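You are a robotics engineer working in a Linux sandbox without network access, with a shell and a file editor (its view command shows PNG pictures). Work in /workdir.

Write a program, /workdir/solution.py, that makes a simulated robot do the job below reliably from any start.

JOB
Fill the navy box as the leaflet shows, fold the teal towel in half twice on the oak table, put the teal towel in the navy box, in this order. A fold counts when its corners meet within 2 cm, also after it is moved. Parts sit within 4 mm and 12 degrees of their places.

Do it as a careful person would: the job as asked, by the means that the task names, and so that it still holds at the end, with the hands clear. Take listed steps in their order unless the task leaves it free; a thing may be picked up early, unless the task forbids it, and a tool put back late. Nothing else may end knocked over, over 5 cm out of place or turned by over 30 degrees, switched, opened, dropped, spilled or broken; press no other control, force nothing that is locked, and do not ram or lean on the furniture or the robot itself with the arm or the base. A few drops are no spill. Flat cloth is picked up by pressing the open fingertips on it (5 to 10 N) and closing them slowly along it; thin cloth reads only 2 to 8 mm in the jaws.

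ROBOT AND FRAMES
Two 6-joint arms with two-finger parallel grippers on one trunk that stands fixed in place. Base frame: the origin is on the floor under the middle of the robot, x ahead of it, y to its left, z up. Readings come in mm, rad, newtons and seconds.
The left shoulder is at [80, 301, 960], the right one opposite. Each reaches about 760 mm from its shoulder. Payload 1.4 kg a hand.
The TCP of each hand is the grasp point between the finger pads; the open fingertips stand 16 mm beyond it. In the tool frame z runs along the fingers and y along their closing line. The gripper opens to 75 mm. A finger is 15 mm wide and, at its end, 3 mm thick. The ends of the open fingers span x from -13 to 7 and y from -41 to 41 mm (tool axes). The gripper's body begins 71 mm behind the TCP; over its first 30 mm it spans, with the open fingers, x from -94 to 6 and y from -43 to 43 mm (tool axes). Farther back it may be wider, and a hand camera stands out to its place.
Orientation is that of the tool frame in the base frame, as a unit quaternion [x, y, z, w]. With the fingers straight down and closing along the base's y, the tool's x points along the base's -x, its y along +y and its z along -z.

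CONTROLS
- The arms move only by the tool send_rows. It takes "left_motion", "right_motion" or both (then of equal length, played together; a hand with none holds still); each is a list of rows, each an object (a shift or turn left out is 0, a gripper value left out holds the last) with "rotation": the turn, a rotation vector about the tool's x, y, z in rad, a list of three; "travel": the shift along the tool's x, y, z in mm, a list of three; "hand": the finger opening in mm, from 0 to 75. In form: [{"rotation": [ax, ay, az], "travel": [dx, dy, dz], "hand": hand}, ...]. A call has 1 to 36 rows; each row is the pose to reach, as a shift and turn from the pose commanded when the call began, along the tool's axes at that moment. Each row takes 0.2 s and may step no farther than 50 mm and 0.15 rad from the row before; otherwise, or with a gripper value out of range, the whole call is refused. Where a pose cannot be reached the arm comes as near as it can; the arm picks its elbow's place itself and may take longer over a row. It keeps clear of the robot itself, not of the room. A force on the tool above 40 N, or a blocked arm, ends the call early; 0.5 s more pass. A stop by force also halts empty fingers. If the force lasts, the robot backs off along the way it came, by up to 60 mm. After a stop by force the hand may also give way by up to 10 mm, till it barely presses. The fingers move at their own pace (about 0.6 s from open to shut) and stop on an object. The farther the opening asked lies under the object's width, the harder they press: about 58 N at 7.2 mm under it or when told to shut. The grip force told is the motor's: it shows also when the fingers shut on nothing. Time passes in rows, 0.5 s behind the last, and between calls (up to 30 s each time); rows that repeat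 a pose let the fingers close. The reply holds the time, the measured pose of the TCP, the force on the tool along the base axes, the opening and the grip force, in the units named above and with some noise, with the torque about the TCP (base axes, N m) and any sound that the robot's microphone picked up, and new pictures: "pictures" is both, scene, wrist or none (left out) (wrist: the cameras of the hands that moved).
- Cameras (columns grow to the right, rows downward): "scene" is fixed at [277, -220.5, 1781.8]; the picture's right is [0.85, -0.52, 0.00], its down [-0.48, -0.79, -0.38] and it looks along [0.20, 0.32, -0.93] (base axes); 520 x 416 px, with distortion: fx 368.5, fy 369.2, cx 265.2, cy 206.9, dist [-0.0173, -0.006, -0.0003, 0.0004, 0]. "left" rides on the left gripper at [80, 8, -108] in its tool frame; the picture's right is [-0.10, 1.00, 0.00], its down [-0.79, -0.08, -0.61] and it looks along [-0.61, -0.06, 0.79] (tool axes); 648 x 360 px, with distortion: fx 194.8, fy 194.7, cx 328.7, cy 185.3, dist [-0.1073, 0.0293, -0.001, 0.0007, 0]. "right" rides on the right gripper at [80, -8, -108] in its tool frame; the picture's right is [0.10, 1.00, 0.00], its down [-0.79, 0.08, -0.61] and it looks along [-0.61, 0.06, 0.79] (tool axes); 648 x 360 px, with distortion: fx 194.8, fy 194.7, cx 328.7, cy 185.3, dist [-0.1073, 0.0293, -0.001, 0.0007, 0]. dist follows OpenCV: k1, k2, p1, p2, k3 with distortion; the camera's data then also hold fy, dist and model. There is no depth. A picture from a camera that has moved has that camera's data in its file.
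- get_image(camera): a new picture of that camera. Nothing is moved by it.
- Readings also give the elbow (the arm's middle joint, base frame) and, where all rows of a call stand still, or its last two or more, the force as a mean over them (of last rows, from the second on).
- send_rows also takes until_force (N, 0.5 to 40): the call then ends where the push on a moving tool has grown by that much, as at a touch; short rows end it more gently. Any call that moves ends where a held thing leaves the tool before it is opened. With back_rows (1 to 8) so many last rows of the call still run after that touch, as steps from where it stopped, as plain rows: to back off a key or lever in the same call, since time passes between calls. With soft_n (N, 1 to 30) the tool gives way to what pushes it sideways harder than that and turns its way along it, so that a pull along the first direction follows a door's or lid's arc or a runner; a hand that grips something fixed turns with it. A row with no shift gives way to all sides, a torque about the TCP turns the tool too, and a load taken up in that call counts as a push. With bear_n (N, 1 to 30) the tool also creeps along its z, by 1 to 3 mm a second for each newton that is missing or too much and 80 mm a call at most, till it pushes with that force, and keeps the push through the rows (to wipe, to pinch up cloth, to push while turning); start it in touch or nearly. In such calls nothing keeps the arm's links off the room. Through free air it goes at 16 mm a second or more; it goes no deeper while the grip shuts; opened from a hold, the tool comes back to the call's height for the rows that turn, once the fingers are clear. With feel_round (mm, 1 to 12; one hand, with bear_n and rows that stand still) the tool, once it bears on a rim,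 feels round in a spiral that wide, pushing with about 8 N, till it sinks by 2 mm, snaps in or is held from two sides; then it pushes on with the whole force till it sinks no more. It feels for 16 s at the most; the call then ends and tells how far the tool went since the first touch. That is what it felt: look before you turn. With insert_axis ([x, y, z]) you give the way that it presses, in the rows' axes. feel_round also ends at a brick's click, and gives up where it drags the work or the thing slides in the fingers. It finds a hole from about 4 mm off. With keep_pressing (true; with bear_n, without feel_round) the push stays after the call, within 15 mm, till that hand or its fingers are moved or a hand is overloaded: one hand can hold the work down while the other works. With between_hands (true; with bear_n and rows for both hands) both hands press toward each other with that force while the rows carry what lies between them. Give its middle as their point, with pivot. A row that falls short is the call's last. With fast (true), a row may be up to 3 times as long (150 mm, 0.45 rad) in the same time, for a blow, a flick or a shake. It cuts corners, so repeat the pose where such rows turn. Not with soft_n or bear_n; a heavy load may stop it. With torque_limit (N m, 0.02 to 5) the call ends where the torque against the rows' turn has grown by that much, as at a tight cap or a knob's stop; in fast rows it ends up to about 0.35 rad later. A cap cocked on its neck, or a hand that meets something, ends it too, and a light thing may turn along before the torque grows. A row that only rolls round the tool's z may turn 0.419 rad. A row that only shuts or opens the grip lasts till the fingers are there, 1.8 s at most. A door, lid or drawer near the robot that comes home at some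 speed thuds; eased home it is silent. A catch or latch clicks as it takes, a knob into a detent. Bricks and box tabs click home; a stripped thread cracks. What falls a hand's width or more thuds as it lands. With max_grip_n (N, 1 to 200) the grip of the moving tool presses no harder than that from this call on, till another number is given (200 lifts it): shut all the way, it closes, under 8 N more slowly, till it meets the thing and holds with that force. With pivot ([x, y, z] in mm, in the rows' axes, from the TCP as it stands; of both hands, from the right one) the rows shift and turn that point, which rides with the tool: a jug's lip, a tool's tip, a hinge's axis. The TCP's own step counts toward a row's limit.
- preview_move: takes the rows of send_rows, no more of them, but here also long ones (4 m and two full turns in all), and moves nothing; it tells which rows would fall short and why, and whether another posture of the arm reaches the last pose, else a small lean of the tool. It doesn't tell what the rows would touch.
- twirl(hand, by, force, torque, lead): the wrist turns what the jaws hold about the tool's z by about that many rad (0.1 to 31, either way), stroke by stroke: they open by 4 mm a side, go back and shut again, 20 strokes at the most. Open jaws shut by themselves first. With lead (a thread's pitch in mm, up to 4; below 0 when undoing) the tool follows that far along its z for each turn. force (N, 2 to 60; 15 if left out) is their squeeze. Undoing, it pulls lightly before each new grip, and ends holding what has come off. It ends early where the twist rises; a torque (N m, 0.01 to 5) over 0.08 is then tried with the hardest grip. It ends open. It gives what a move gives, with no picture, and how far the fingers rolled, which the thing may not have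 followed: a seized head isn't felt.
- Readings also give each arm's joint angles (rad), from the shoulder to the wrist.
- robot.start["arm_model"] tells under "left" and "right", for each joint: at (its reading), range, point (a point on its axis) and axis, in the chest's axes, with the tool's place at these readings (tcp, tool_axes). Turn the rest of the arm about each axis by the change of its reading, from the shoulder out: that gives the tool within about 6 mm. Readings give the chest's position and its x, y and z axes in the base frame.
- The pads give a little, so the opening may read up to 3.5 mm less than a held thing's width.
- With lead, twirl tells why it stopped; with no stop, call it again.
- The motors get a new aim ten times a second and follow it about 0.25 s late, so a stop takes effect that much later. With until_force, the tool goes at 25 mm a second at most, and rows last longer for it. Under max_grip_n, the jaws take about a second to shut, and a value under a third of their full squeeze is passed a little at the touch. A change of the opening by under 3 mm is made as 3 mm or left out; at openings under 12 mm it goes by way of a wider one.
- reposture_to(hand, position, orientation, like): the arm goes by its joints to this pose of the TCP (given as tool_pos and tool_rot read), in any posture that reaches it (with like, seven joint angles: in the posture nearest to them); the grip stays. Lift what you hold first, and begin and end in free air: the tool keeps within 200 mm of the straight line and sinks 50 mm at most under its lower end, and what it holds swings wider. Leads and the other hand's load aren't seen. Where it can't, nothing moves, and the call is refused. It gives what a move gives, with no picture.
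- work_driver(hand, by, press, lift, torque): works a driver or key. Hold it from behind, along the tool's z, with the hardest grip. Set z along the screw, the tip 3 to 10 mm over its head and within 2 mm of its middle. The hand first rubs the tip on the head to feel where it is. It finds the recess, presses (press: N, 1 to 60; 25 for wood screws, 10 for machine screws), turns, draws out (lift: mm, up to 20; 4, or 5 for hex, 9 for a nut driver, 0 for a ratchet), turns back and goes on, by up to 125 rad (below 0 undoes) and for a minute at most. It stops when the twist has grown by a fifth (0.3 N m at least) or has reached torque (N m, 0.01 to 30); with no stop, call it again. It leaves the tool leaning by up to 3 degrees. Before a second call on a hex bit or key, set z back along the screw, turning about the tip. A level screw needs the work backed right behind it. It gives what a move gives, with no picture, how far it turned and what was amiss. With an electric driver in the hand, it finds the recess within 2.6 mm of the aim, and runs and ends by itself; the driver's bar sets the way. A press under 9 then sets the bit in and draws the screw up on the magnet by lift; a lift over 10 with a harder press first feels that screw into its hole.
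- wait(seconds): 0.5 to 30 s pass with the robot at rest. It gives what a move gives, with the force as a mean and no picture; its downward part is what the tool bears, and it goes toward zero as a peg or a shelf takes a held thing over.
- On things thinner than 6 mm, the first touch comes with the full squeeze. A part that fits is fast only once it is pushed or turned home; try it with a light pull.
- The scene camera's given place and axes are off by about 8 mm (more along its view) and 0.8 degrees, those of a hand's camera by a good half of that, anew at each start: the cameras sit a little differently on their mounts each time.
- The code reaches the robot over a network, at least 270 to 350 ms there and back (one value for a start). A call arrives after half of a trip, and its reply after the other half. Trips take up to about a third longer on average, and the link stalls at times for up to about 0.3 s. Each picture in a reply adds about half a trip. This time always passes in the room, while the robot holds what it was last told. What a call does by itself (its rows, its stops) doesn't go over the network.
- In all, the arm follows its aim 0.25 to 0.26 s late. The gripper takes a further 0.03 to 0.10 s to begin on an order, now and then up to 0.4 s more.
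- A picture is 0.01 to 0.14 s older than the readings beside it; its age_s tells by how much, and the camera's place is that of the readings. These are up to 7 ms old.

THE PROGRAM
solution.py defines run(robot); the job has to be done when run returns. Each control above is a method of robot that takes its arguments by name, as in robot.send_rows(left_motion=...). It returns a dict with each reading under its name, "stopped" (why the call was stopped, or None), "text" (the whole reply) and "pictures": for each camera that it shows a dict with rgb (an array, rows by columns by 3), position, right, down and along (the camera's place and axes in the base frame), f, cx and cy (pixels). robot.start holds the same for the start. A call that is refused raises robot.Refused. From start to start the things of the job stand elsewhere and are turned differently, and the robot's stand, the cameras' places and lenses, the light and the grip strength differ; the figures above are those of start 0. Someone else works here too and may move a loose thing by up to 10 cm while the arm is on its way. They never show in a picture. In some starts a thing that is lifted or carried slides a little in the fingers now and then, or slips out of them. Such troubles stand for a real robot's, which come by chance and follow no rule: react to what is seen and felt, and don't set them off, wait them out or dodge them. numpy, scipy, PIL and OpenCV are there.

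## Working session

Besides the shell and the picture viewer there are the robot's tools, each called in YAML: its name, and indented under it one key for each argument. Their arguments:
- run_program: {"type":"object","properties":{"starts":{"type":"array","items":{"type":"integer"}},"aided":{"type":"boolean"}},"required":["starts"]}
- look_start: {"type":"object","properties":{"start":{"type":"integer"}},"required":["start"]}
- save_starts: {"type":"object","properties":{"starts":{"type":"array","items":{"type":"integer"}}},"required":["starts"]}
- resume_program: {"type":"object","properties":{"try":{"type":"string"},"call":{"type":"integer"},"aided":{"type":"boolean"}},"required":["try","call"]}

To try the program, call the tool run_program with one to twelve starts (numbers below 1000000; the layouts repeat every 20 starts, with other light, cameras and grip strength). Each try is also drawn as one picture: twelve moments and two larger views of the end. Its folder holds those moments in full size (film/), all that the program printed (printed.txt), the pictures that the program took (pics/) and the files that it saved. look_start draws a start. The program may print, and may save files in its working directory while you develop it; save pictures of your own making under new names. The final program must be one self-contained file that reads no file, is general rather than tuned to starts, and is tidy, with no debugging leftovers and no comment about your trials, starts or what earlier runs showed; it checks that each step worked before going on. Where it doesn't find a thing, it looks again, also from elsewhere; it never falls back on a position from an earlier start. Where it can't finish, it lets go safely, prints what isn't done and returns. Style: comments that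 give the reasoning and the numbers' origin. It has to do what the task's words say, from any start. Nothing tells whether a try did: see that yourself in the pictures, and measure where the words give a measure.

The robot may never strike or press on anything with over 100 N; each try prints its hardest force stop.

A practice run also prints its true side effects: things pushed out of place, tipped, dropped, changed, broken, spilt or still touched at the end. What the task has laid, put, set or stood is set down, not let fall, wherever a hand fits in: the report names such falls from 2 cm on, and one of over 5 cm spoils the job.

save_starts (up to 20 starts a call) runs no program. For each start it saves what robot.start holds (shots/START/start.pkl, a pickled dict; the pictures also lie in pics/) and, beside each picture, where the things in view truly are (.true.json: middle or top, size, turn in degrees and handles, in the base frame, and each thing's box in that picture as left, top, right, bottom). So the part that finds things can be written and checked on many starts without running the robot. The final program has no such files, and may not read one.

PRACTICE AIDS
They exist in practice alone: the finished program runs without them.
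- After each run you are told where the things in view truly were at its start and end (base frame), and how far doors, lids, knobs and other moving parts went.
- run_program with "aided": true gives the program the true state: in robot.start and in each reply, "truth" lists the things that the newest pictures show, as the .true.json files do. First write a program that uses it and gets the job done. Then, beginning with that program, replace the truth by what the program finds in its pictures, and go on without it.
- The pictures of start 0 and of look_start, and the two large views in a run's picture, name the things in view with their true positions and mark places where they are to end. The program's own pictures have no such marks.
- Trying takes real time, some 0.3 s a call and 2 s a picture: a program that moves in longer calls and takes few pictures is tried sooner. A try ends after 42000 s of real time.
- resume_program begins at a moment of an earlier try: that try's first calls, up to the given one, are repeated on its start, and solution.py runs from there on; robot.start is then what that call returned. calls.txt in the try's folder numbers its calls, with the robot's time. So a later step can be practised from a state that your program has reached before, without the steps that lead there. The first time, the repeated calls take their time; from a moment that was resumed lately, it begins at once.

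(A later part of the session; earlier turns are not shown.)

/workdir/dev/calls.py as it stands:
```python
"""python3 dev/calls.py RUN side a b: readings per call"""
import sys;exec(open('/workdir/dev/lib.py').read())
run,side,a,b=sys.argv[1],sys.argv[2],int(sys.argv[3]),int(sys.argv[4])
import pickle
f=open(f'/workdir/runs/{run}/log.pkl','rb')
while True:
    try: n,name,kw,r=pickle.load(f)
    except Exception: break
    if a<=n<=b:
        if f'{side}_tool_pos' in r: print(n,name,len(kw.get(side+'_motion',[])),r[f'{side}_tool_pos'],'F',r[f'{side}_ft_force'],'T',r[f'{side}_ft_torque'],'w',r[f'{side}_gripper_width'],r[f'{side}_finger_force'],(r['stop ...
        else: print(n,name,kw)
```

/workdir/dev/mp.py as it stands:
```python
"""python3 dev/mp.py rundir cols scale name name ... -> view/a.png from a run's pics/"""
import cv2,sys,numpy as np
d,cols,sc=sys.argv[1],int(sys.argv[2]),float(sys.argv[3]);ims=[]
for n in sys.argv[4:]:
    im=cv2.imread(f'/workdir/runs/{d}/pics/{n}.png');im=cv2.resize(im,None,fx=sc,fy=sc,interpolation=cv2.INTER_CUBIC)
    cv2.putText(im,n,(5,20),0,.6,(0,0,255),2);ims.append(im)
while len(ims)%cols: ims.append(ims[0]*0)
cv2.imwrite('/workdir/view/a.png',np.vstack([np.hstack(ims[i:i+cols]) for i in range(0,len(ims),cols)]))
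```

```bash
cd /workdir && wc -l src/*.py && cat exp/p.py
```

```text
    14 src/00_head.py
   160 src/10_geometry.py
   256 src/20_view.py
    79 src/25_things.py
   203 src/30_survey.py
   128 src/35_find.py
   254 src/40_rig.py
   237 src/50_bench.py
   138 src/60_balls.py
   293 src/65_parts.py
   168 src/70_block.py
   214 src/75_cloth.py
   277 src/80_towel.py
    34 src/90_run.py
  2455 total
_lead=Folder.flap_lead
LEAD=[]
def lead(self,pinch):
    r=_lead(self,pinch);LEAD[:]=[pinch.arm.opening,r[:2].round()];return r
Folder.flap_lead=lead
def body(f):
    for k in range(3):
        for _ in range(3):
            try: stage(f,k);break
            except Lost: pass
        if k==1: say('LEAD',*LEAD)
```

View /workdir/runs/103_start345/film.png

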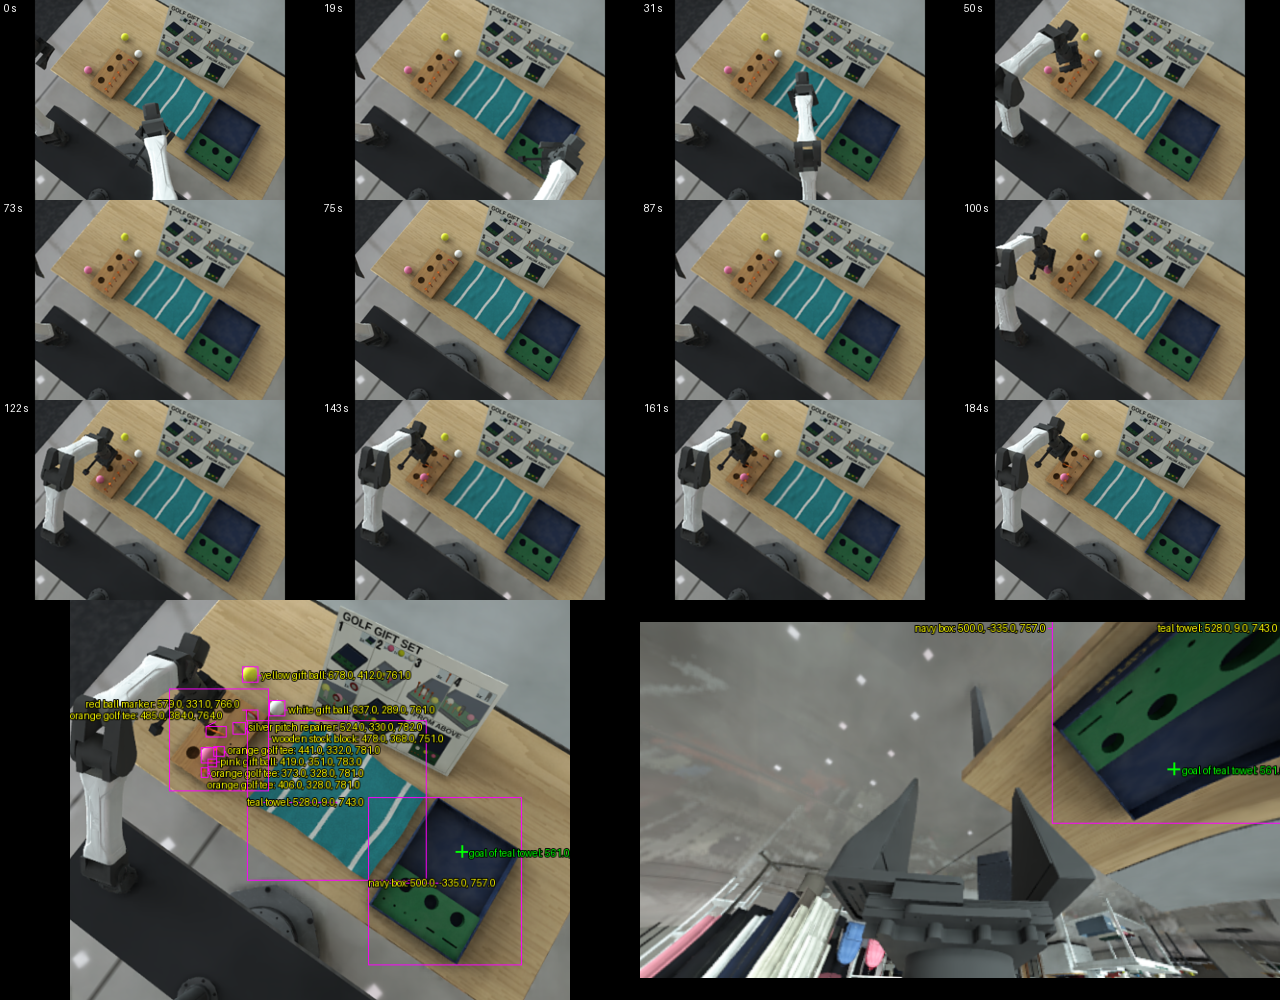

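```bash
cd /workdir && cat src/70_block.py src/90_run.py && ls runs/103_start345/pics | tail -40
```

```text
# ---------------------------------------------------------------- the block

class Carrier:
    """No arm reaches both the block and the box. So one arm carries the block to the open
    towel, where the other reaches it, and puts it back when it is empty."""

    OPENING = 44.0  # one finger in the middle cup, the other outside: 22 mm of wood between

    def __init__(self, bench):
        self.bench = bench
        self.home = None  # where the block stood before it was first taken
        self.parts = PARTS  # those that it has yet to deliver

    @property
    def arm(self):
        return self.bench.fetcher

    def grasp(self, *places):
        """The lean needed to hold the block at all these places, and the tool's pose on it."""
        for lean in np.radians([0, 6, -6, 12, 18, 24]):
            grasp = holding(np.array([2.0 + 8 * lean, 59.0, 9.5]), hand_axes(0, lean), FINGERTIP)
            if all(self.arm.slack((place @ grasp).raised(lift)) > REACH_MARGIN + 0.03
                   for place in places for lift in (0, 45)):
                return abs(lean), grasp
        return math.inf, None

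    def effort(self, place):
        """How hard it is to empty the block at this place."""
        bench = self.bench
        cost = 0.0
        for part in self.parts:
            cost += part.plan(bench.filler, place, bench.box)[0] / (2 if part.flat else 8)
            if cost == math.inf:
                return cost
        return cost + min(sum(ball_axes(arm, place @ cup)[0] for arm in (bench.filler, bench.fetcher))
                          for cup in BLOCK_CUPS[:2]) / 2

    def balls_in_way(self, goal):
        """The balls that the block would strike on its way, and one that fills its middle cup."""
        block = self.bench.block

        def in_way(ball):
            if within(block.inv() @ ball, 0, BLOCK_SIZE[:2]):
                return norm((ball - block @ BLOCK_CUPS[1])[:2]) < 16
            return any(box_distance(ball, block.blend(goal, share), -BLOCK_SIZE / 2, BLOCK_SIZE * [0.5, 0.5, 3])
                       < BALL_R + 6 for share in np.linspace(0.1, 1, 10))

        return [colour for colour, ball in self.bench.balls.items() if in_way(ball)]

    def station(self):
        """The best place for the block: well on the towel and clear of the box."""
        bench = self.bench
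        corners = BLOCK_SIZE * [[0.5, 0.5, 0], [0.5, -0.5, 0], [-0.5, 0.5, 0], [-0.5, -0.5, 0]]
        best = (math.inf, None)
        for swing, x, y in itertools.product(np.radians([0, -20, 20, -40, 40]), (-25, 0, -50, 25, -75, -95),
                                             range(-100, 101, 25)):
            place = Pose(bench.towel @ [x, y, LAYER], about_z(bench.box.yaw + swing))
            if np.abs(bench.box.inv() @ (place @ corners))[:, 1].min() < BOX_SIZE[1] / 2 + 30:
                continue
            cost = 0.3 * abs(swing) + 0.003 * abs(x + 25) + 0.5 * len(self.balls_in_way(place))
            # The block may land 15 mm off; if that could put a part out of reach, it costs more.
            farther = place.shifted(about_z(bench.filler.bearing(place.p)) @ [15, 0, 0])
            for more in (lambda: self.grasp(bench.block, place)[0], lambda: self.effort(place),
                         lambda: 0.6 * (self.effort(farther) == math.inf)):
                cost += more() if cost < best[0] else 0.0
            if cost < best[0]:
                best = (cost, place)
        if best[1] is None:
            raise Trouble("no place for the block is within reach of both arms")
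        return best[1]

    def held(self):
        return 19 < self.arm.opening < 30

    def carry(self, goal):
        """One go at carrying the block; wherever it ends, it is set down and let go."""
        bench, arm = self.bench, self.arm

        def above(block):
            grasp = self.grasp(block, goal)[1]
            if grasp is None:
                raise Trouble("the block stands out of reach")
            return (block @ grasp).raised(45)

        _, here, hover = bench.visit(arm, "block", above, self.OPENING)
        if here is None:
            return
        self.home = self.home or bench.block
        taken = hover.raised(-45)
        arm.move(taken.raised(20), 14)
        arm.settle(taken.raised(20), 1.5, 9)
        if not arm.approach(taken, 5, 2.5):
            arm.move(taken.raised(45), 12)
            return
        arm.grip(0, max_grip_n=200)
        # It is carried just clear of the towel's edge, so that a slip does no harm.
        start, hold = bench.block, arm.pose.inv() @ here
        reached = start
        for share in (0, 0, 0.3, 0.65, 1):
            pose = start.blend(goal, share).at_height(TABLE_Z + 19) @ hold.inv()
            if not (self.held() and arm.move(pose, 22 if share else 7, 0)):
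                break
            reached = start.blend(goal, share)
            arm.settle(pose, 3.0)
            hold = self.in_hand(hold)
        else:
            arm.move(goal.raised(7) @ hold.inv(), 6)
            arm.settle(goal.raised(7) @ hold.inv(), 3.0)
        if self.held():
            # As the table takes the weight, the droop goes out of the arm. Wood on wood strikes
            # hard, so this is done at 12 mm a second.
            reached = bench.landmark("block", arm.pose @ hold).pose
            arm.droop = np.zeros(6)
            arm.play(arm.line(inverse(arm.side, arm.aim), arm.row(reached @ hold.inv()), 2.5), 0)
        arm.droop = np.zeros(6)
        arm.grip(self.OPENING)
        arm.move(arm.pose.raised(45), 12)
        bench.marks["block"] = bench.landmark("block", reached)
        for colour, ball in bench.balls.items():
            if within(start.inv() @ ball, 0, BLOCK_SIZE[:2]):
                bench.balls[colour] = bench.block @ (start.inv() @ ball)
        if bench.watch(arm, "block")[1] is None:
            bench.find_again("block")

    def in_hand(self, hold):
        """The block tips a little in the fingers; see how it now hangs from the tool."""
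        view = self.arm.look()
        sighting = Landmark(block_edges, view.tool @ hold).spot(view, 6, 3)
        return view.tool.inv() @ view.pose @ sighting[0].inv() if sighting else hold

    def move_to(self, goal, close_enough):
        for _ in range(7):
            in_way = self.balls_in_way(goal)
            if in_way:
                Balls(self.bench).stow(in_way[0])
                continue
            self.carry(goal)
            gap = self.bench.block.twist_to(goal)
            if norm(gap[3:5]) < close_enough and abs(gap[2]) < 0.12:
                return
        raise Trouble("the block could not be carried")

    def bring(self):
        if self.effort(self.bench.block) > 1.5:
            self.move_to(self.station(), 15)

    def serve(self, part):
        """Bring the block again if it has come to stand where the part cannot be reached."""
        if part.plan(self.bench.filler, self.bench.block, self.bench.box)[1] is None:
            self.parts = PARTS[PARTS.index(part):]
            self.bring()

    def put_aside(self, bed):
        """Take the block off the towel, to its home or beyond: the hands need 5 cm between it
        and the towel's end, where that is to be folded."""
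        bench = self.bench
        home = self.home or bench.block
        lack = TOWEL_SIZE[1] / 2 + 50 - (bed.inv() @ home @ (BLOCK_SIZE * grid(1, 1) / 2))[:, 1].min()
        places = [home.shifted(bed.R @ [x, share * max(lack, 0), 0]) for share in (1, 0.6, 0) for x in (0, -25, -50)]
        place = next((place for place in places if self.grasp(bench.block, place)[1]), home)
        if norm(place.p - bench.block.p) > 15:
            self.move_to(place, 15)

    def put_back(self):
        if self.home is not None:
            self.move_to(self.home, 12)


# ---------------------------------------------------------------- the job

def steps(bench, carrier):
    """The steps in their order, each with the words for it."""
    def box_part(part):
        carrier.serve(part)
        Parts(bench).box(part)

    return ([("look round", bench.look_round), ("bring the block within reach", carrier.bring)]
            + [(f"box the {colour} ball", partial(Balls(bench).box, colour)) for colour in BALL_CUPS]
            + [(f"box {part.name}", partial(box_part, part)) for part in PARTS]
            + [("clear the towel", lambda: carrier.put_aside(Folder(bench).bed())),
               ("fold the towel twice and lay it in the box", lambda: Folder(bench).finish())])


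def run(robot):
    bench = Bench(robot)
    carrier = Carrier(bench)
    job = steps(bench, carrier)
    tidying = [(f"empty the {side} hand", arm.set_down) for side, arm in bench.rig.arms.items()]
    tidying += [("put the block back", carrier.put_back), ("draw the arms back", bench.park)]
    undone = []
    for k, (words, step) in enumerate(job + tidying):
        # The job's steps have their order, so none is begun after one that failed.
        if undone and k < len(job):
            undone.append(words)
            continue
        try:
            step()
        except (Trouble, robot.Refused) as trouble:
            undone.append(f"{words} ({trouble})")
    print("Not done: " + "; ".join(undone) if undone else "Done.")
047_scene.json
047_scene.png
049_left.json
049_left.png
051_scene.json
051_scene.png
053_left.json
053_left.png
056_scene.json
056_scene.png
058_left.json
058_left.png
061_left.json
061_left.png
063_left.json
063_left.png
069_left.json
069_left.png
074_left.json
074_left.png
077_left.json
077_left.png
084_left.json
084_left.png
087_left.json
087_left.png
091_left.json
091_left.png
094_left.json
094_left.png
098_left.json
098_left.png
105_left.json
105_left.png
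111_left.json
111_left.png
118_left.json
118_left.png
126_left.json
126_left.png
```

```bash
cd /workdir && python3 dev/calls.py runs/103_start345 left 50 107 | cut -c1-190
```

```text
Traceback (most recent call last):
  File "/workdir/dev/calls.py", line 5, in <module>
    f=open(f'/workdir/runs/{run}/log.pkl','rb')
FileNotFoundError: [Errno 2] No such file or directory: '/workdir/runs/runs/103_start345/log.pkl'
```

```bash
cd /workdir && python3 dev/calls.py 103_start345 left 58 107 | cut -c1-170; python3 dev/mp.py 103_start345 3 0.66 069_left 074_left 077_left 084_left 087_left 091_left 094_left 098_left 126_left; cat runs/103_start345/printed.txt | tail -5
```

```text
58 send_rows 1 [397.1, 363.7, 780.1] F [-1.5, 0.6, -0.6] T [0.03, -0.02, -0.03] w 57.7 0.0 
59 send_rows 5 [398.7, 365.9, 834.9] F [0.0, 0.1, 0.0] T [0.01, 0.01, 0.05] w 57.7 0.1 
60 get_image {'camera': 'left'}
61 send_rows 12 [476.3, 392.3, 808.4] F [0.7, -0.3, 1.1] T [-0.03, 0.05, 0.0] w 44.0 0.0 
62 get_image {'camera': 'left'}
63 send_rows 3 [476.6, 390.6, 784.0] F [-0.8, 0.6, 0.4] T [0.0, 0.01, -0.02] w 44.0 0.1 
64 send_rows 6 [476.4, 390.3, 763.7] F [-0.5, -0.4, 0.2] T [-0.04, 0.03, 0.01] w 44.0 0.0 
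65 send_rows 1 [476.4, 391.8, 763.5] F [-2.6, -0.8, 0.2] T [0.09, -0.06, -0.12] w 24.6 55.3 
66 send_rows 4 [473.6, 394.4, 767.5] F [-0.1, -0.1, -5.2] T [0.19, -0.17, -0.06] w 24.6 55.0 
67 send_rows 3 [472.7, 396.1, 780.7] F [0.9, -0.2, -6.4] T [0.33, -0.03, -0.02] w 24.6 54.3 
68 get_image {'camera': 'left'}
69 send_rows 1 [473.5, 395.4, 778.0] F [-0.1, -0.2, -5.1] T [0.35, 0.01, 0.04] w 24.6 55.5 
70 send_rows 3 [475.8, 392.4, 776.3] F [0.6, -0.2, -5.6] T [0.35, -0.06, 0.0] w 24.6 54.9 
71 get_image {'camera': 'left'}
72 send_rows 3 [482.1, 431.4, 790.9] F [1.9, 0.0, -0.9] T [0.0, -0.04, -0.01] w 16.2 0.0 
73 send_rows 3 [482.1, 430.3, 790.3] F [0.5, -0.3, -1.0] T [-0.01, 0.02, 0.03] w 0.0 42.4 stopped in row 1 (left hand): the held thing left 
74 get_image {'camera': 'left'}
75 send_rows 1 [482.0, 429.9, 790.3] F [0.4, -1.2, 0.0] T [-0.02, 0.02, 0.01] w 43.5 0.0 
76 send_rows 5 [481.2, 430.2, 835.0] F [0.2, -0.2, 0.0] T [0.02, 0.0, -0.01] w 43.5 0.0 
77 get_image {'camera': 'left'}
78 send_rows 5 [478.3, 429.5, 809.4] F [-0.7, -0.4, 1.2] T [0.0, 0.05, -0.02] w 43.5 0.0 
79 reposture_to 0 [478.4, 429.6, 809.4] F [0.4, -0.3, 0.1] T [-0.02, 0.0, -0.02] w 43.5 0.0 
80 get_image {'camera': 'left'}
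81 send_rows 3 [477.9, 427.0, 784.8] F [0.3, 0.2, 0.5] T [-0.01, -0.01, 0.0] w 43.5 0.1 
82 send_rows 5 [479.0, 427.8, 784.1] F [-2.6, -0.7, -0.1] T [0.0, 0.02, -0.02] w 43.5 0.0 
83 send_rows 6 [482.2, 429.1, 774.5] F [-0.3, -0.7, 4.5] T [-0.08, 0.04, -0.03] w 43.5 0.4 
84 send_rows 5 [479.9, 428.3, 809.2] F [-0.5, 0.3, -0.4] T [0.01, -0.03, -0.04] w 43.5 0.1 
85 send_rows 7 [478.2, 428.7, 809.9] F [1.7, -0.3, 0.0] T [0.03, 0.05, -0.03] w 43.5 0.0 
86 get_image {'camera': 'left'}
87 send_rows 3 [479.2, 427.8, 785.5] F [2.3, 1.0, -0.2] T [-0.03, 0.02, 0.0] w 43.5 0.0 
88 send_rows 6 [478.7, 429.0, 774.5] F [-0.2, 0.6, 5.0] T [-0.13, 0.03, -0.04] w 43.5 0.4 
89 send_rows 5 [479.3, 428.6, 810.1] F [-0.8, 0.6, -1.0] T [-0.01, -0.02, 0.01] w 43.5 0.0 
90 send_rows 7 [478.7, 428.5, 809.7] F [0.6, 0.1, -0.2] T [-0.02, -0.02, -0.01] w 43.5 0.0 
91 get_image {'camera': 'left'}
92 send_rows 3 [477.9, 429.3, 785.2] F [1.2, 0.0, 0.0] T [-0.03, 0.02, 0.03] w 43.5 0.0 
93 send_rows 5 [480.0, 429.1, 784.9] F [0.4, 0.8, 0.5] T [0.03, 0.0, -0.03] w 43.5 0.1 
94 send_rows 6 [479.7, 428.9, 774.6] F [-0.8, 0.1, 4.4] T [-0.09, 0.02, 0.0] w 43.5 0.1 
95 send_rows 5 [481.3, 428.8, 809.1] F [0.7, -1.1, -1.1] T [-0.03, -0.02, -0.01] w 43.5 0.1 
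96 send_rows 7 [478.3, 428.2, 810.3] F [0.0, -0.4, 0.4] T [0.03, 0.01, 0.06] w 43.5 0.0 
97 get_image {'camera': 'left'}
98 send_rows 3 [476.6, 429.5, 784.2] F [-2.8, -1.8, -0.2] T [0.02, -0.03, 0.0] w 43.5 0.0 
99 send_rows 5 [481.4, 430.3, 789.0] F [-0.2, -1.2, -0.3] T [0.02, 0.03, 0.01] w 43.5 0.2 
100 send_rows 6 [480.8, 429.8, 774.8] F [-0.8, -0.6, 3.2] T [-0.08, 0.01, 0.02] w 43.5 0.2 
101 send_rows 5 [482.9, 430.4, 774.4] F [-0.8, 0.0, 6.0] T [-0.13, 0.01, -0.01] w 43.5 0.1 
102 send_rows 5 [481.0, 428.5, 806.1] F [2.9, 0.4, -0.1] T [0.0, 0.01, -0.03] w 43.5 0.2 
103 send_rows 7 [478.6, 428.0, 809.9] F [0.7, 0.4, 0.9] T [0.01, 0.02, -0.01] w 43.5 0.0 
104 get_image {'camera': 'left'}
105 send_rows 3 [479.4, 426.5, 785.3] F [-0.1, 0.0, -0.1] T [0.0, 0.0, -0.01] w 43.5 0.0 
106 send_rows 6 [478.8, 427.0, 774.8] F [-1.1, -0.5, 3.8] T [-0.08, 0.0, 0.0] w 43.5 0.1 
107 send_rows 5 [479.9, 426.9, 810.0] F [0.6, -0.6, 0.0] T [0.02, 0.04, 0.0] w 43.5 0.1 
    ~~~~~~~~~~~~^^^^^^^^^^^
  File "solution.py", line 1905, in move_to
    raise Trouble("the block could not be carried")
<run_path>.Trouble: the block could not be carried
```

View /workdir/view/a.png

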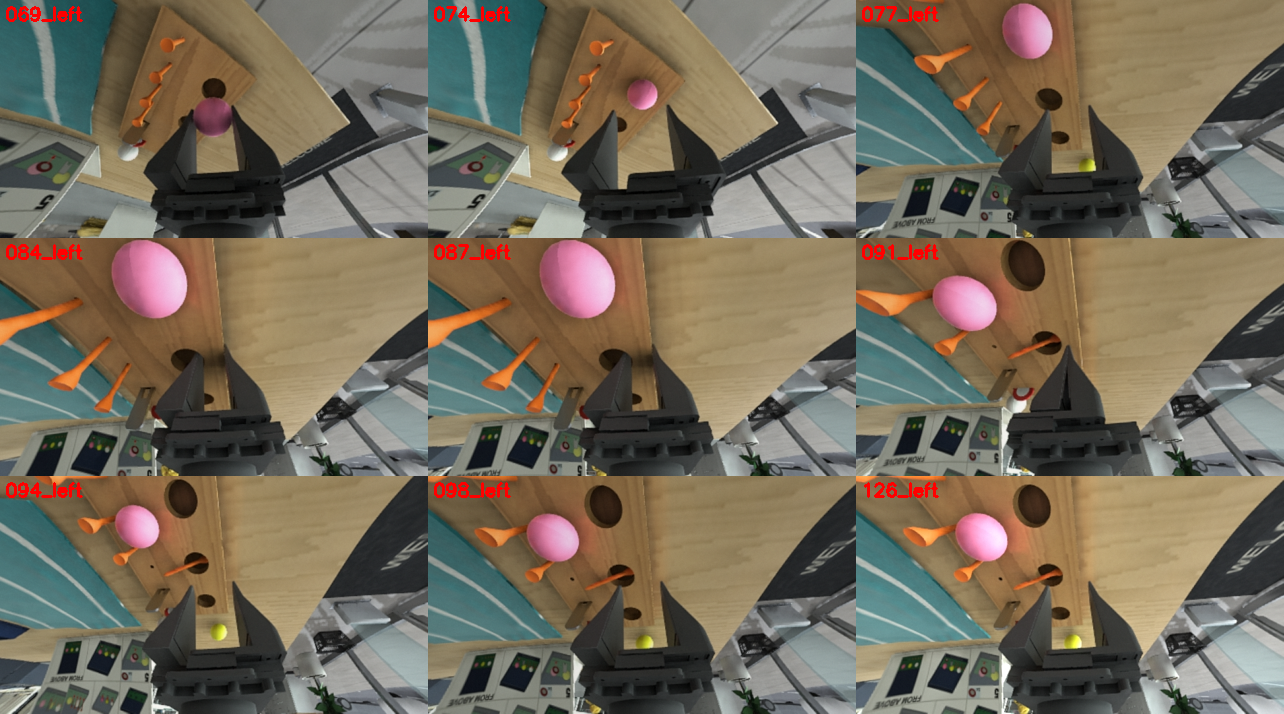

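```bash
cd /workdir && cat src/80_towel.py
```

```text
# ---------------------------------------------------------------- folding the towel

def tilted(spot, tilt):
    return spot @ Pose(R=about_x(tilt))


class Folder:
    """Folds the towel and lays it in the bay. Its frames have x away from the robot."""

    STRETCH = 12.0  # the hands pull this far apart, so that the hem between them hangs straight
    # Turning two layers over pushes the inner one 19 mm beyond the outer (pi times the thickness).
    # The first fold takes half of that on itself, by laying its upper layer this far to the left.
    SHEAR = 11.0
    TRAILING = -0.65  # fingers tilted along the cloth that they draw do not bend and shear it

    def __init__(self, bench):
        self.bench, self.rig = bench, bench.rig
        self.frame, self.size = bench.towel, TOWEL_SIZE  # the oblong round the towel
        self.pinches = []

    def corners(self, margin=0.0):
        return self.frame @ (np.r_[self.size / 2 + margin, 0] * grid(1, 1))

    def find(self):
        """Measure the towel's outline anew, from a hand that is raised over its near edge."""
        bench = self.bench
        for _ in range(5):
            arm = bench.nearer_arm(self.frame.p)
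            _, y, z = SHOULDER[arm.side]
            place = np.clip([self.corners()[:, 0].min() + 30, self.frame.p[1], z], [215, y - 160, z], [420, y + 160, z])
            bench.make_way_for(arm)
            arm.travel(arm.eased(Pose(place, FINGERS_DOWN)), WIDE_OPEN)
            view = arm.look()
            outline = cloth_outline(view)
            self.frame, self.size = outline or bench.search({"towel": cloth_outline})["towel"]
            # It counts if all of it is in the picture, and about where the hand expected it.
            if (outline and view.inside(view.project(self.corners(12))).all()
                    and abs(np.clip(self.frame.p[1], y - 160, y + 160) - place[1]) < 60):
                return
        raise Trouble("cannot see the whole towel")

    def sight(self, pinch):
        """Hover by the near corner on a pinch's side. Gives its pose, as that arm's readings
        need it. A finger may hide it, so it is sought from up to three places."""
        arm = pinch.arm
        corner = np.r_[self.size * [-0.5, -0.5 * pinch.inward], LAYER * pinch.layers / 2]
        if pinch.plan(self.frame @ Pose(corner)) == math.inf:
            raise Trouble("the towel lies out of reach")
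        astride = pinch.astride(pinch.spot(self.frame @ Pose(corner)), pinch.opening)
        for inward, height in ((0, 70), (-25, 80), (45, 110)):
            shift = self.frame.R @ [min(45 - pinch.inset[0], 0), inward * pinch.inward, height]
            arm.travel(arm.eased(astride.shifted(shift)), pinch.opening, TABLE_Z + 80 if inward else SAFE_Z)
            view = arm.look()
            seen = cloth_corner(view, self.frame, corner, 30)
            if seen is not None:
                if pinch.layers == 4:
                    seen += self.frame.R[:, 1] * bend_offset(view, Pose(seen, self.frame.R), pinch.inset[0])
                return Pose(arm.needs(view, seen), self.frame.R)
        raise Lost

    def take(self, pinch):
        """Sight the corner and pinch the edge behind it. Gives the spot where that was."""
        corner = self.sight(pinch)
        if pinch.plan(corner) == math.inf:
            raise Trouble("the towel lies out of reach")
        self.pinches.append(pinch)
        pinch.take(corner)
        return pinch.spot(corner)

    def carry(self, poses, speed, offsets=None):
        """Move the pinches as one through these poses, each at its offset. After a stop that
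        leaves the cloth in the fingers, they go on from where they are."""
        way, offsets = paced(through(poses), speed), offsets or [np.zeros(3)]
        tracks = {pinch.arm: pinch.rows([pose @ Pose(offset) for pose in way])
                  for pinch, offset in zip(self.pinches, offsets)}
        for _ in range(3):
            whole = self.rig.play({arm: (rows, 0) for arm, rows in tracks.items()})
            if not all(pinch.held() for pinch in self.pinches):
                raise Lost
            if whole:
                return
            reached = sum(np.linalg.norm(np.array(rows) - arm.joints, axis=1) for arm, rows in tracks.items()).argmin()
            tracks = {arm: rows[reached:] for arm, rows in tracks.items()}

    def let_go(self, *steps):
        self.rig.play({pinch.arm: pinch.release(*steps) for pinch in self.pinches})
        self.rig.play({pinch.arm: pinch.rise() for pinch in self.pinches})
        self.pinches = []

    def put_down(self):
        """Give up: what the hands still hold is laid down where they took it."""
        tracks = {pinch.arm: (pinch.arm.line(pinch.arm.wanted, pinch.rows([pinch.origin.raised(12)])[0], 14), 0)
                  for pinch in self.pinches if pinch.held()}
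        if tracks:
            self.rig.play(tracks)
        if self.pinches:
            self.let_go((52, 0, 0))

    def turner(self, bed):
        """The cost of turning the once folded towel's right end over, and the pinch for it.
        An arm that must change its lean to reach the left end would twist the flap askew."""
        options = []
        for arm in self.rig.arms.values():
            pinch = Pinch(arm, 1, 2)
            cost = pinch.plan(bed @ Pose([0, -TOWEL_SIZE[1] / 2, 0]))
            landing = pinch.pose(pinch.spot(bed @ Pose([0, TOWEL_SIZE[1] / 2 - 2 * pinch.bite, 0])), self.TRAILING)
            options.append((cost + 3 * norm(landing.twist_to(arm.eased(landing))[:3]), pinch))
        return min(options, key=lambda option: option[0])

    def bed(self):
        """Where the middle of the once folded towel's near edge is to lie: square to the box,
        7 cm or more beside it as suits the arms' reach, and no nearer than the box's wall, which
        is sure to be on the table."""
        box = self.bench.box
        x, y, _ = box @ [28 - BOX_SIZE[0] / 2, BOX_SIZE[1] / 2 + 70 + TOWEL_SIZE[1] / 2, 0]
        return min((Pose([max(x, 313), y + more, TABLE_Z], about_z(box.yaw)) for more in range(0, 101, 25)),
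                   key=lambda bed: self.turner(bed)[0] + Pinch(self.bench.filler, 1, 4).plan(bed) / 2)

    def foot(self, guess, reach):
        """The frame of the hanging towel's lower edge, as it lies on the table, or None.
        Each hand's camera sights the corner on its side."""
        frame, ends, shifts = (guess @ Pose([70, 0, 0])).at_height(TABLE_Z), [], []
        for pinch in self.pinches:
            view, corner = pinch.arm.look(), np.array([-70, -pinch.inward * TOWEL_SIZE[1] / 2, LAYER / 2])
            seen = cloth_corner(view, frame, corner, reach)
            if seen is not None:
                ends.append(pinch.arm.needs(view, seen))
                shifts.append((ends[-1] - frame @ corner) * [1, 1, 0])
        if len(ends) == 2:
            return between(*ends).at_height(guess.p[2])
        return guess.shifted(shifts[0]) if ends else None

    def first_fold(self):
        """Both hands lift the near edge till the towel hangs. They set the other edge down
        toward the robot, lay the lower half out ahead of it and bring their edge back on top."""
        pinches = [Pinch(self.rig.left, -1, 1), Pinch(self.rig.right, 1, 1)]
        for pinch in pinches:
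            self.take(pinch)
        ends = [pinch.tip - self.frame.R[:, 0] * pinch.inset[0] for pinch in pinches]
        start, bed = (frame.at_height(pinches[0].level) for frame in (between(*ends), self.bed() @ Pose([-28, 15, 0])))

        def way(frame, *points):
            return [frame @ Pose([x, 0, z]) for x, z in points]

        def carry(poses, speed, stretch=self.STRETCH):
            half = (norm(ends[0] - ends[1]) + stretch) / 2
            self.carry(poses, speed, [[pinch.inset[0], -pinch.inward * half, 0] for pinch in pinches])
            return poses[-1:]

        last = carry(way(start, (0, 0), (0, 30)), 15, 0.0)
        last = carry(last + way(start, (40, 120), (90, 200), (70, 262), (40, 285)) + way(bed, (-57, 285)), 28)
        self.rig.robot.wait(seconds=1.5)  # the swinging dies down
        last = carry(last + way(bed, (-57, 245), (-22, 222), (33, 195), (98, 145)), 14)
        # The cameras see little behind the hands, so the foot may only show on the way back.
        foot, reach = bed @ Pose([20, -10, 0]), 90
        for points in (((92, 125), (76, 115), (54, 98)), ((34, 76),), ()):
            seen = self.foot(foot, reach)
            if seen is not None:
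                foot, reach = seen, 40
            if points:
                last = carry(last + way(foot, *points), 14)
        if reach > 40:
            raise Lost
        middle = (pinches[0].inset[1] + pinches[1].inset[1]) / 2
        carry(last + way(foot @ Pose([3, middle + self.SHEAR, 0]), (12, 50), (0, 20), (0, 14)), 8)
        # Each pinch leaves an arch that holds 12 mm of cloth. The inner fingers stroke it out,
        # and the flattened corners come the last 3 mm toward the robot.
        self.let_go((60, 0, 0), (60, 0, -16), (75, -32, -16), (75, -32, -16), (50, 8, -16), (50, 8, -16), (50, 8, 12))
        self.frame, self.size = (foot @ Pose([70, 0, 0])).at_height(TABLE_Z), TOWEL_SIZE * [0.5, 1]

    def flap_lead(self, pinch):
        """How far beyond the corner that it is to meet the second fold aims."""
        # Lifting the stack into the box will shift the flap 10 mm toward the robot, so it is to
        # land half as far ahead. Upright fingers lay it so by themselves; leaning ones fall short.
        ahead = 11.0 * pinch.lean
        # Some of its length has slid back through the fingers, and their opening tells how much:
        # 8 mm in a full hold, 2 mm in a thin one and 19 mm once a thickness has slipped out.
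        return np.array([ahead, np.interp(pinch.arm.opening, (3.8, 5.0, 5.5, 6.2), (19, 2, 2, 8)), 0])

    def second_fold(self):
        """One hand takes the strip's right end and turns it over onto the left end. Its arc is
        a tenth flatter than a circle, so that it never pulls on the half that stays."""
        pinch = self.turner(self.frame @ Pose([-70, 0, 0]))[1]
        arm = pinch.arm
        self.bench.make_way_for(arm)
        start = self.take(pinch)
        left = np.r_[TOWEL_SIZE * [-0.25, 0.5], LAYER]
        # The fingertip skids along the edge as it closes, and so holds it farther from the corner.
        inset = pinch.inset * [1, -1, 1] + (start.inv() @ pinch.tip) * [1, 0, 0]

        def goal(corner):
            return (Pose(corner, start.R) @ Pose(inset + self.flap_lead(pinch))).at_height(pinch.level)

        def arc(degrees, tilt):
            angle, radius = math.radians(degrees), norm(end.p - start.p) / 2
            return tilted(start.blend(end, (1 - math.cos(angle)) / 2).raised(0.9 * radius * math.sin(angle)), tilt)

        # It halts past the top to sight the corner that it is to meet. The hand keeps its lean
        # throughout, for a change of lean would twist the flap and pucker its far edge.
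        end = goal(self.frame @ left)
        way = [arc(0, pinch.steepest), arc(10, pinch.steepest), arc(30, 0.3), arc(55, 0.15), arc(75, 0.0),
               arc(95, -0.1), arc(115, -0.2), arc(130, -0.3)]
        self.carry(way, 14)
        view = arm.look()
        seen = cloth_corner(view, self.frame, left, 30)
        if seen is not None:
            end = goal(arm.needs(view, seen))
        self.carry(way[-1:] + [arc(155, -0.5), tilted(end.raised(30), -0.6), tilted(end.raised(16), -0.6)], 10)
        # The inner finger now lies under the flap's edge, and is drawn out from there sideways.
        self.let_go((60, -24, 15), (60, -70, 22))
        self.frame, self.size = self.frame @ Pose([0, TOWEL_SIZE[1] / 4, 0]), TOWEL_SIZE / 2

    def lay_in_box(self):
        """The stack is pinched at its bend, far from its corners, and drawn over the box's wall.
        Its open end trails behind, where the layers' own weight keeps them together."""
        bench = self.bench
        pinch = Pinch(bench.filler, 1, 4)
        bench.make_way_for(pinch.arm)
        start = self.take(pinch)

        def way(frame, *points):
            return [tilted(frame @ Pose([0, y, z]), tilt) for y, z, tilt in points]

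        last = way(start, (0, 0, pinch.steepest), (0, 25, 0.4))
        self.carry(last, 10)
        # It stops short of the wall, and goes on once the box is seen to have stayed put.
        for look in range(4):
            before = bench.box
            box = bench.watch(pinch.arm, "box")[1] or before
            bay = self.bay(pinch, box)
            ahead = (bay.inv() @ last[-1].p)[1]
            if look and norm(box.p - before.p) < 10:
                break
            last = last[-1:] + way(bay, (min(ahead, 225), 50, 0.2))
            self.carry(last, 14)
        rest = [(y, z, self.TRAILING) for y, z in ((170, 60), (70, 60), (15, 40)) if y < ahead]
        self.carry(last[-1:] + way(bay, *rest, (-12, 22, self.TRAILING)), 12)
        self.let_go((52, 0, 8))
        self.frame = (box @ Pose(BAY_MIDDLE)).at_height(TABLE_Z)

    def bay(self, pinch, box):
        """The spot at which a pinch has the stack in the middle of the bay."""
        return pinch.spot(box @ Pose(BAY_MIDDLE - [*TOWEL_SIZE / 4, 0])).at_height(TABLE_Z + BOX_FLOOR + 8)

    def boxed(self):
        """Whether the folded towel lies in the bay. It has 2 cm of play there, and its outline
        is seen to within 1.5 cm."""
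        return within(self.bench.box.inv() @ self.frame.p, BAY_MIDDLE[:2], 70) and (self.size < BAY_SIZE).all()

    def finish(self):
        """The towel's outline tells which step is due, and so whether the last one worked.
        Halved, a side comes out up to 2 cm longer, for the bend and the wavy hem."""
        bench, laid = self.bench, False
        for _ in range(9):
            self.find()
            halved = self.size < TOWEL_SIZE / 2 + [22, 35]
            if laid and not self.boxed():
                bench.visit(bench.filler, "box", lambda box: bench.over(bench.filler, box @ BALL_CUPS["yellow"], 170))
            if self.boxed():
                return
            try:
                if halved.all():
                    laid = True
                    self.lay_in_box()
                elif self.size[1] < TOWEL_SIZE[1] - 70:
                    raise Trouble("the towel lies crumpled")
                elif halved[0]:
                    self.second_fold()
                else:
                    self.first_fold()
            except Lost:
                pass
            finally:
                self.put_down()
        raise Trouble("the towel could not be handled")
```

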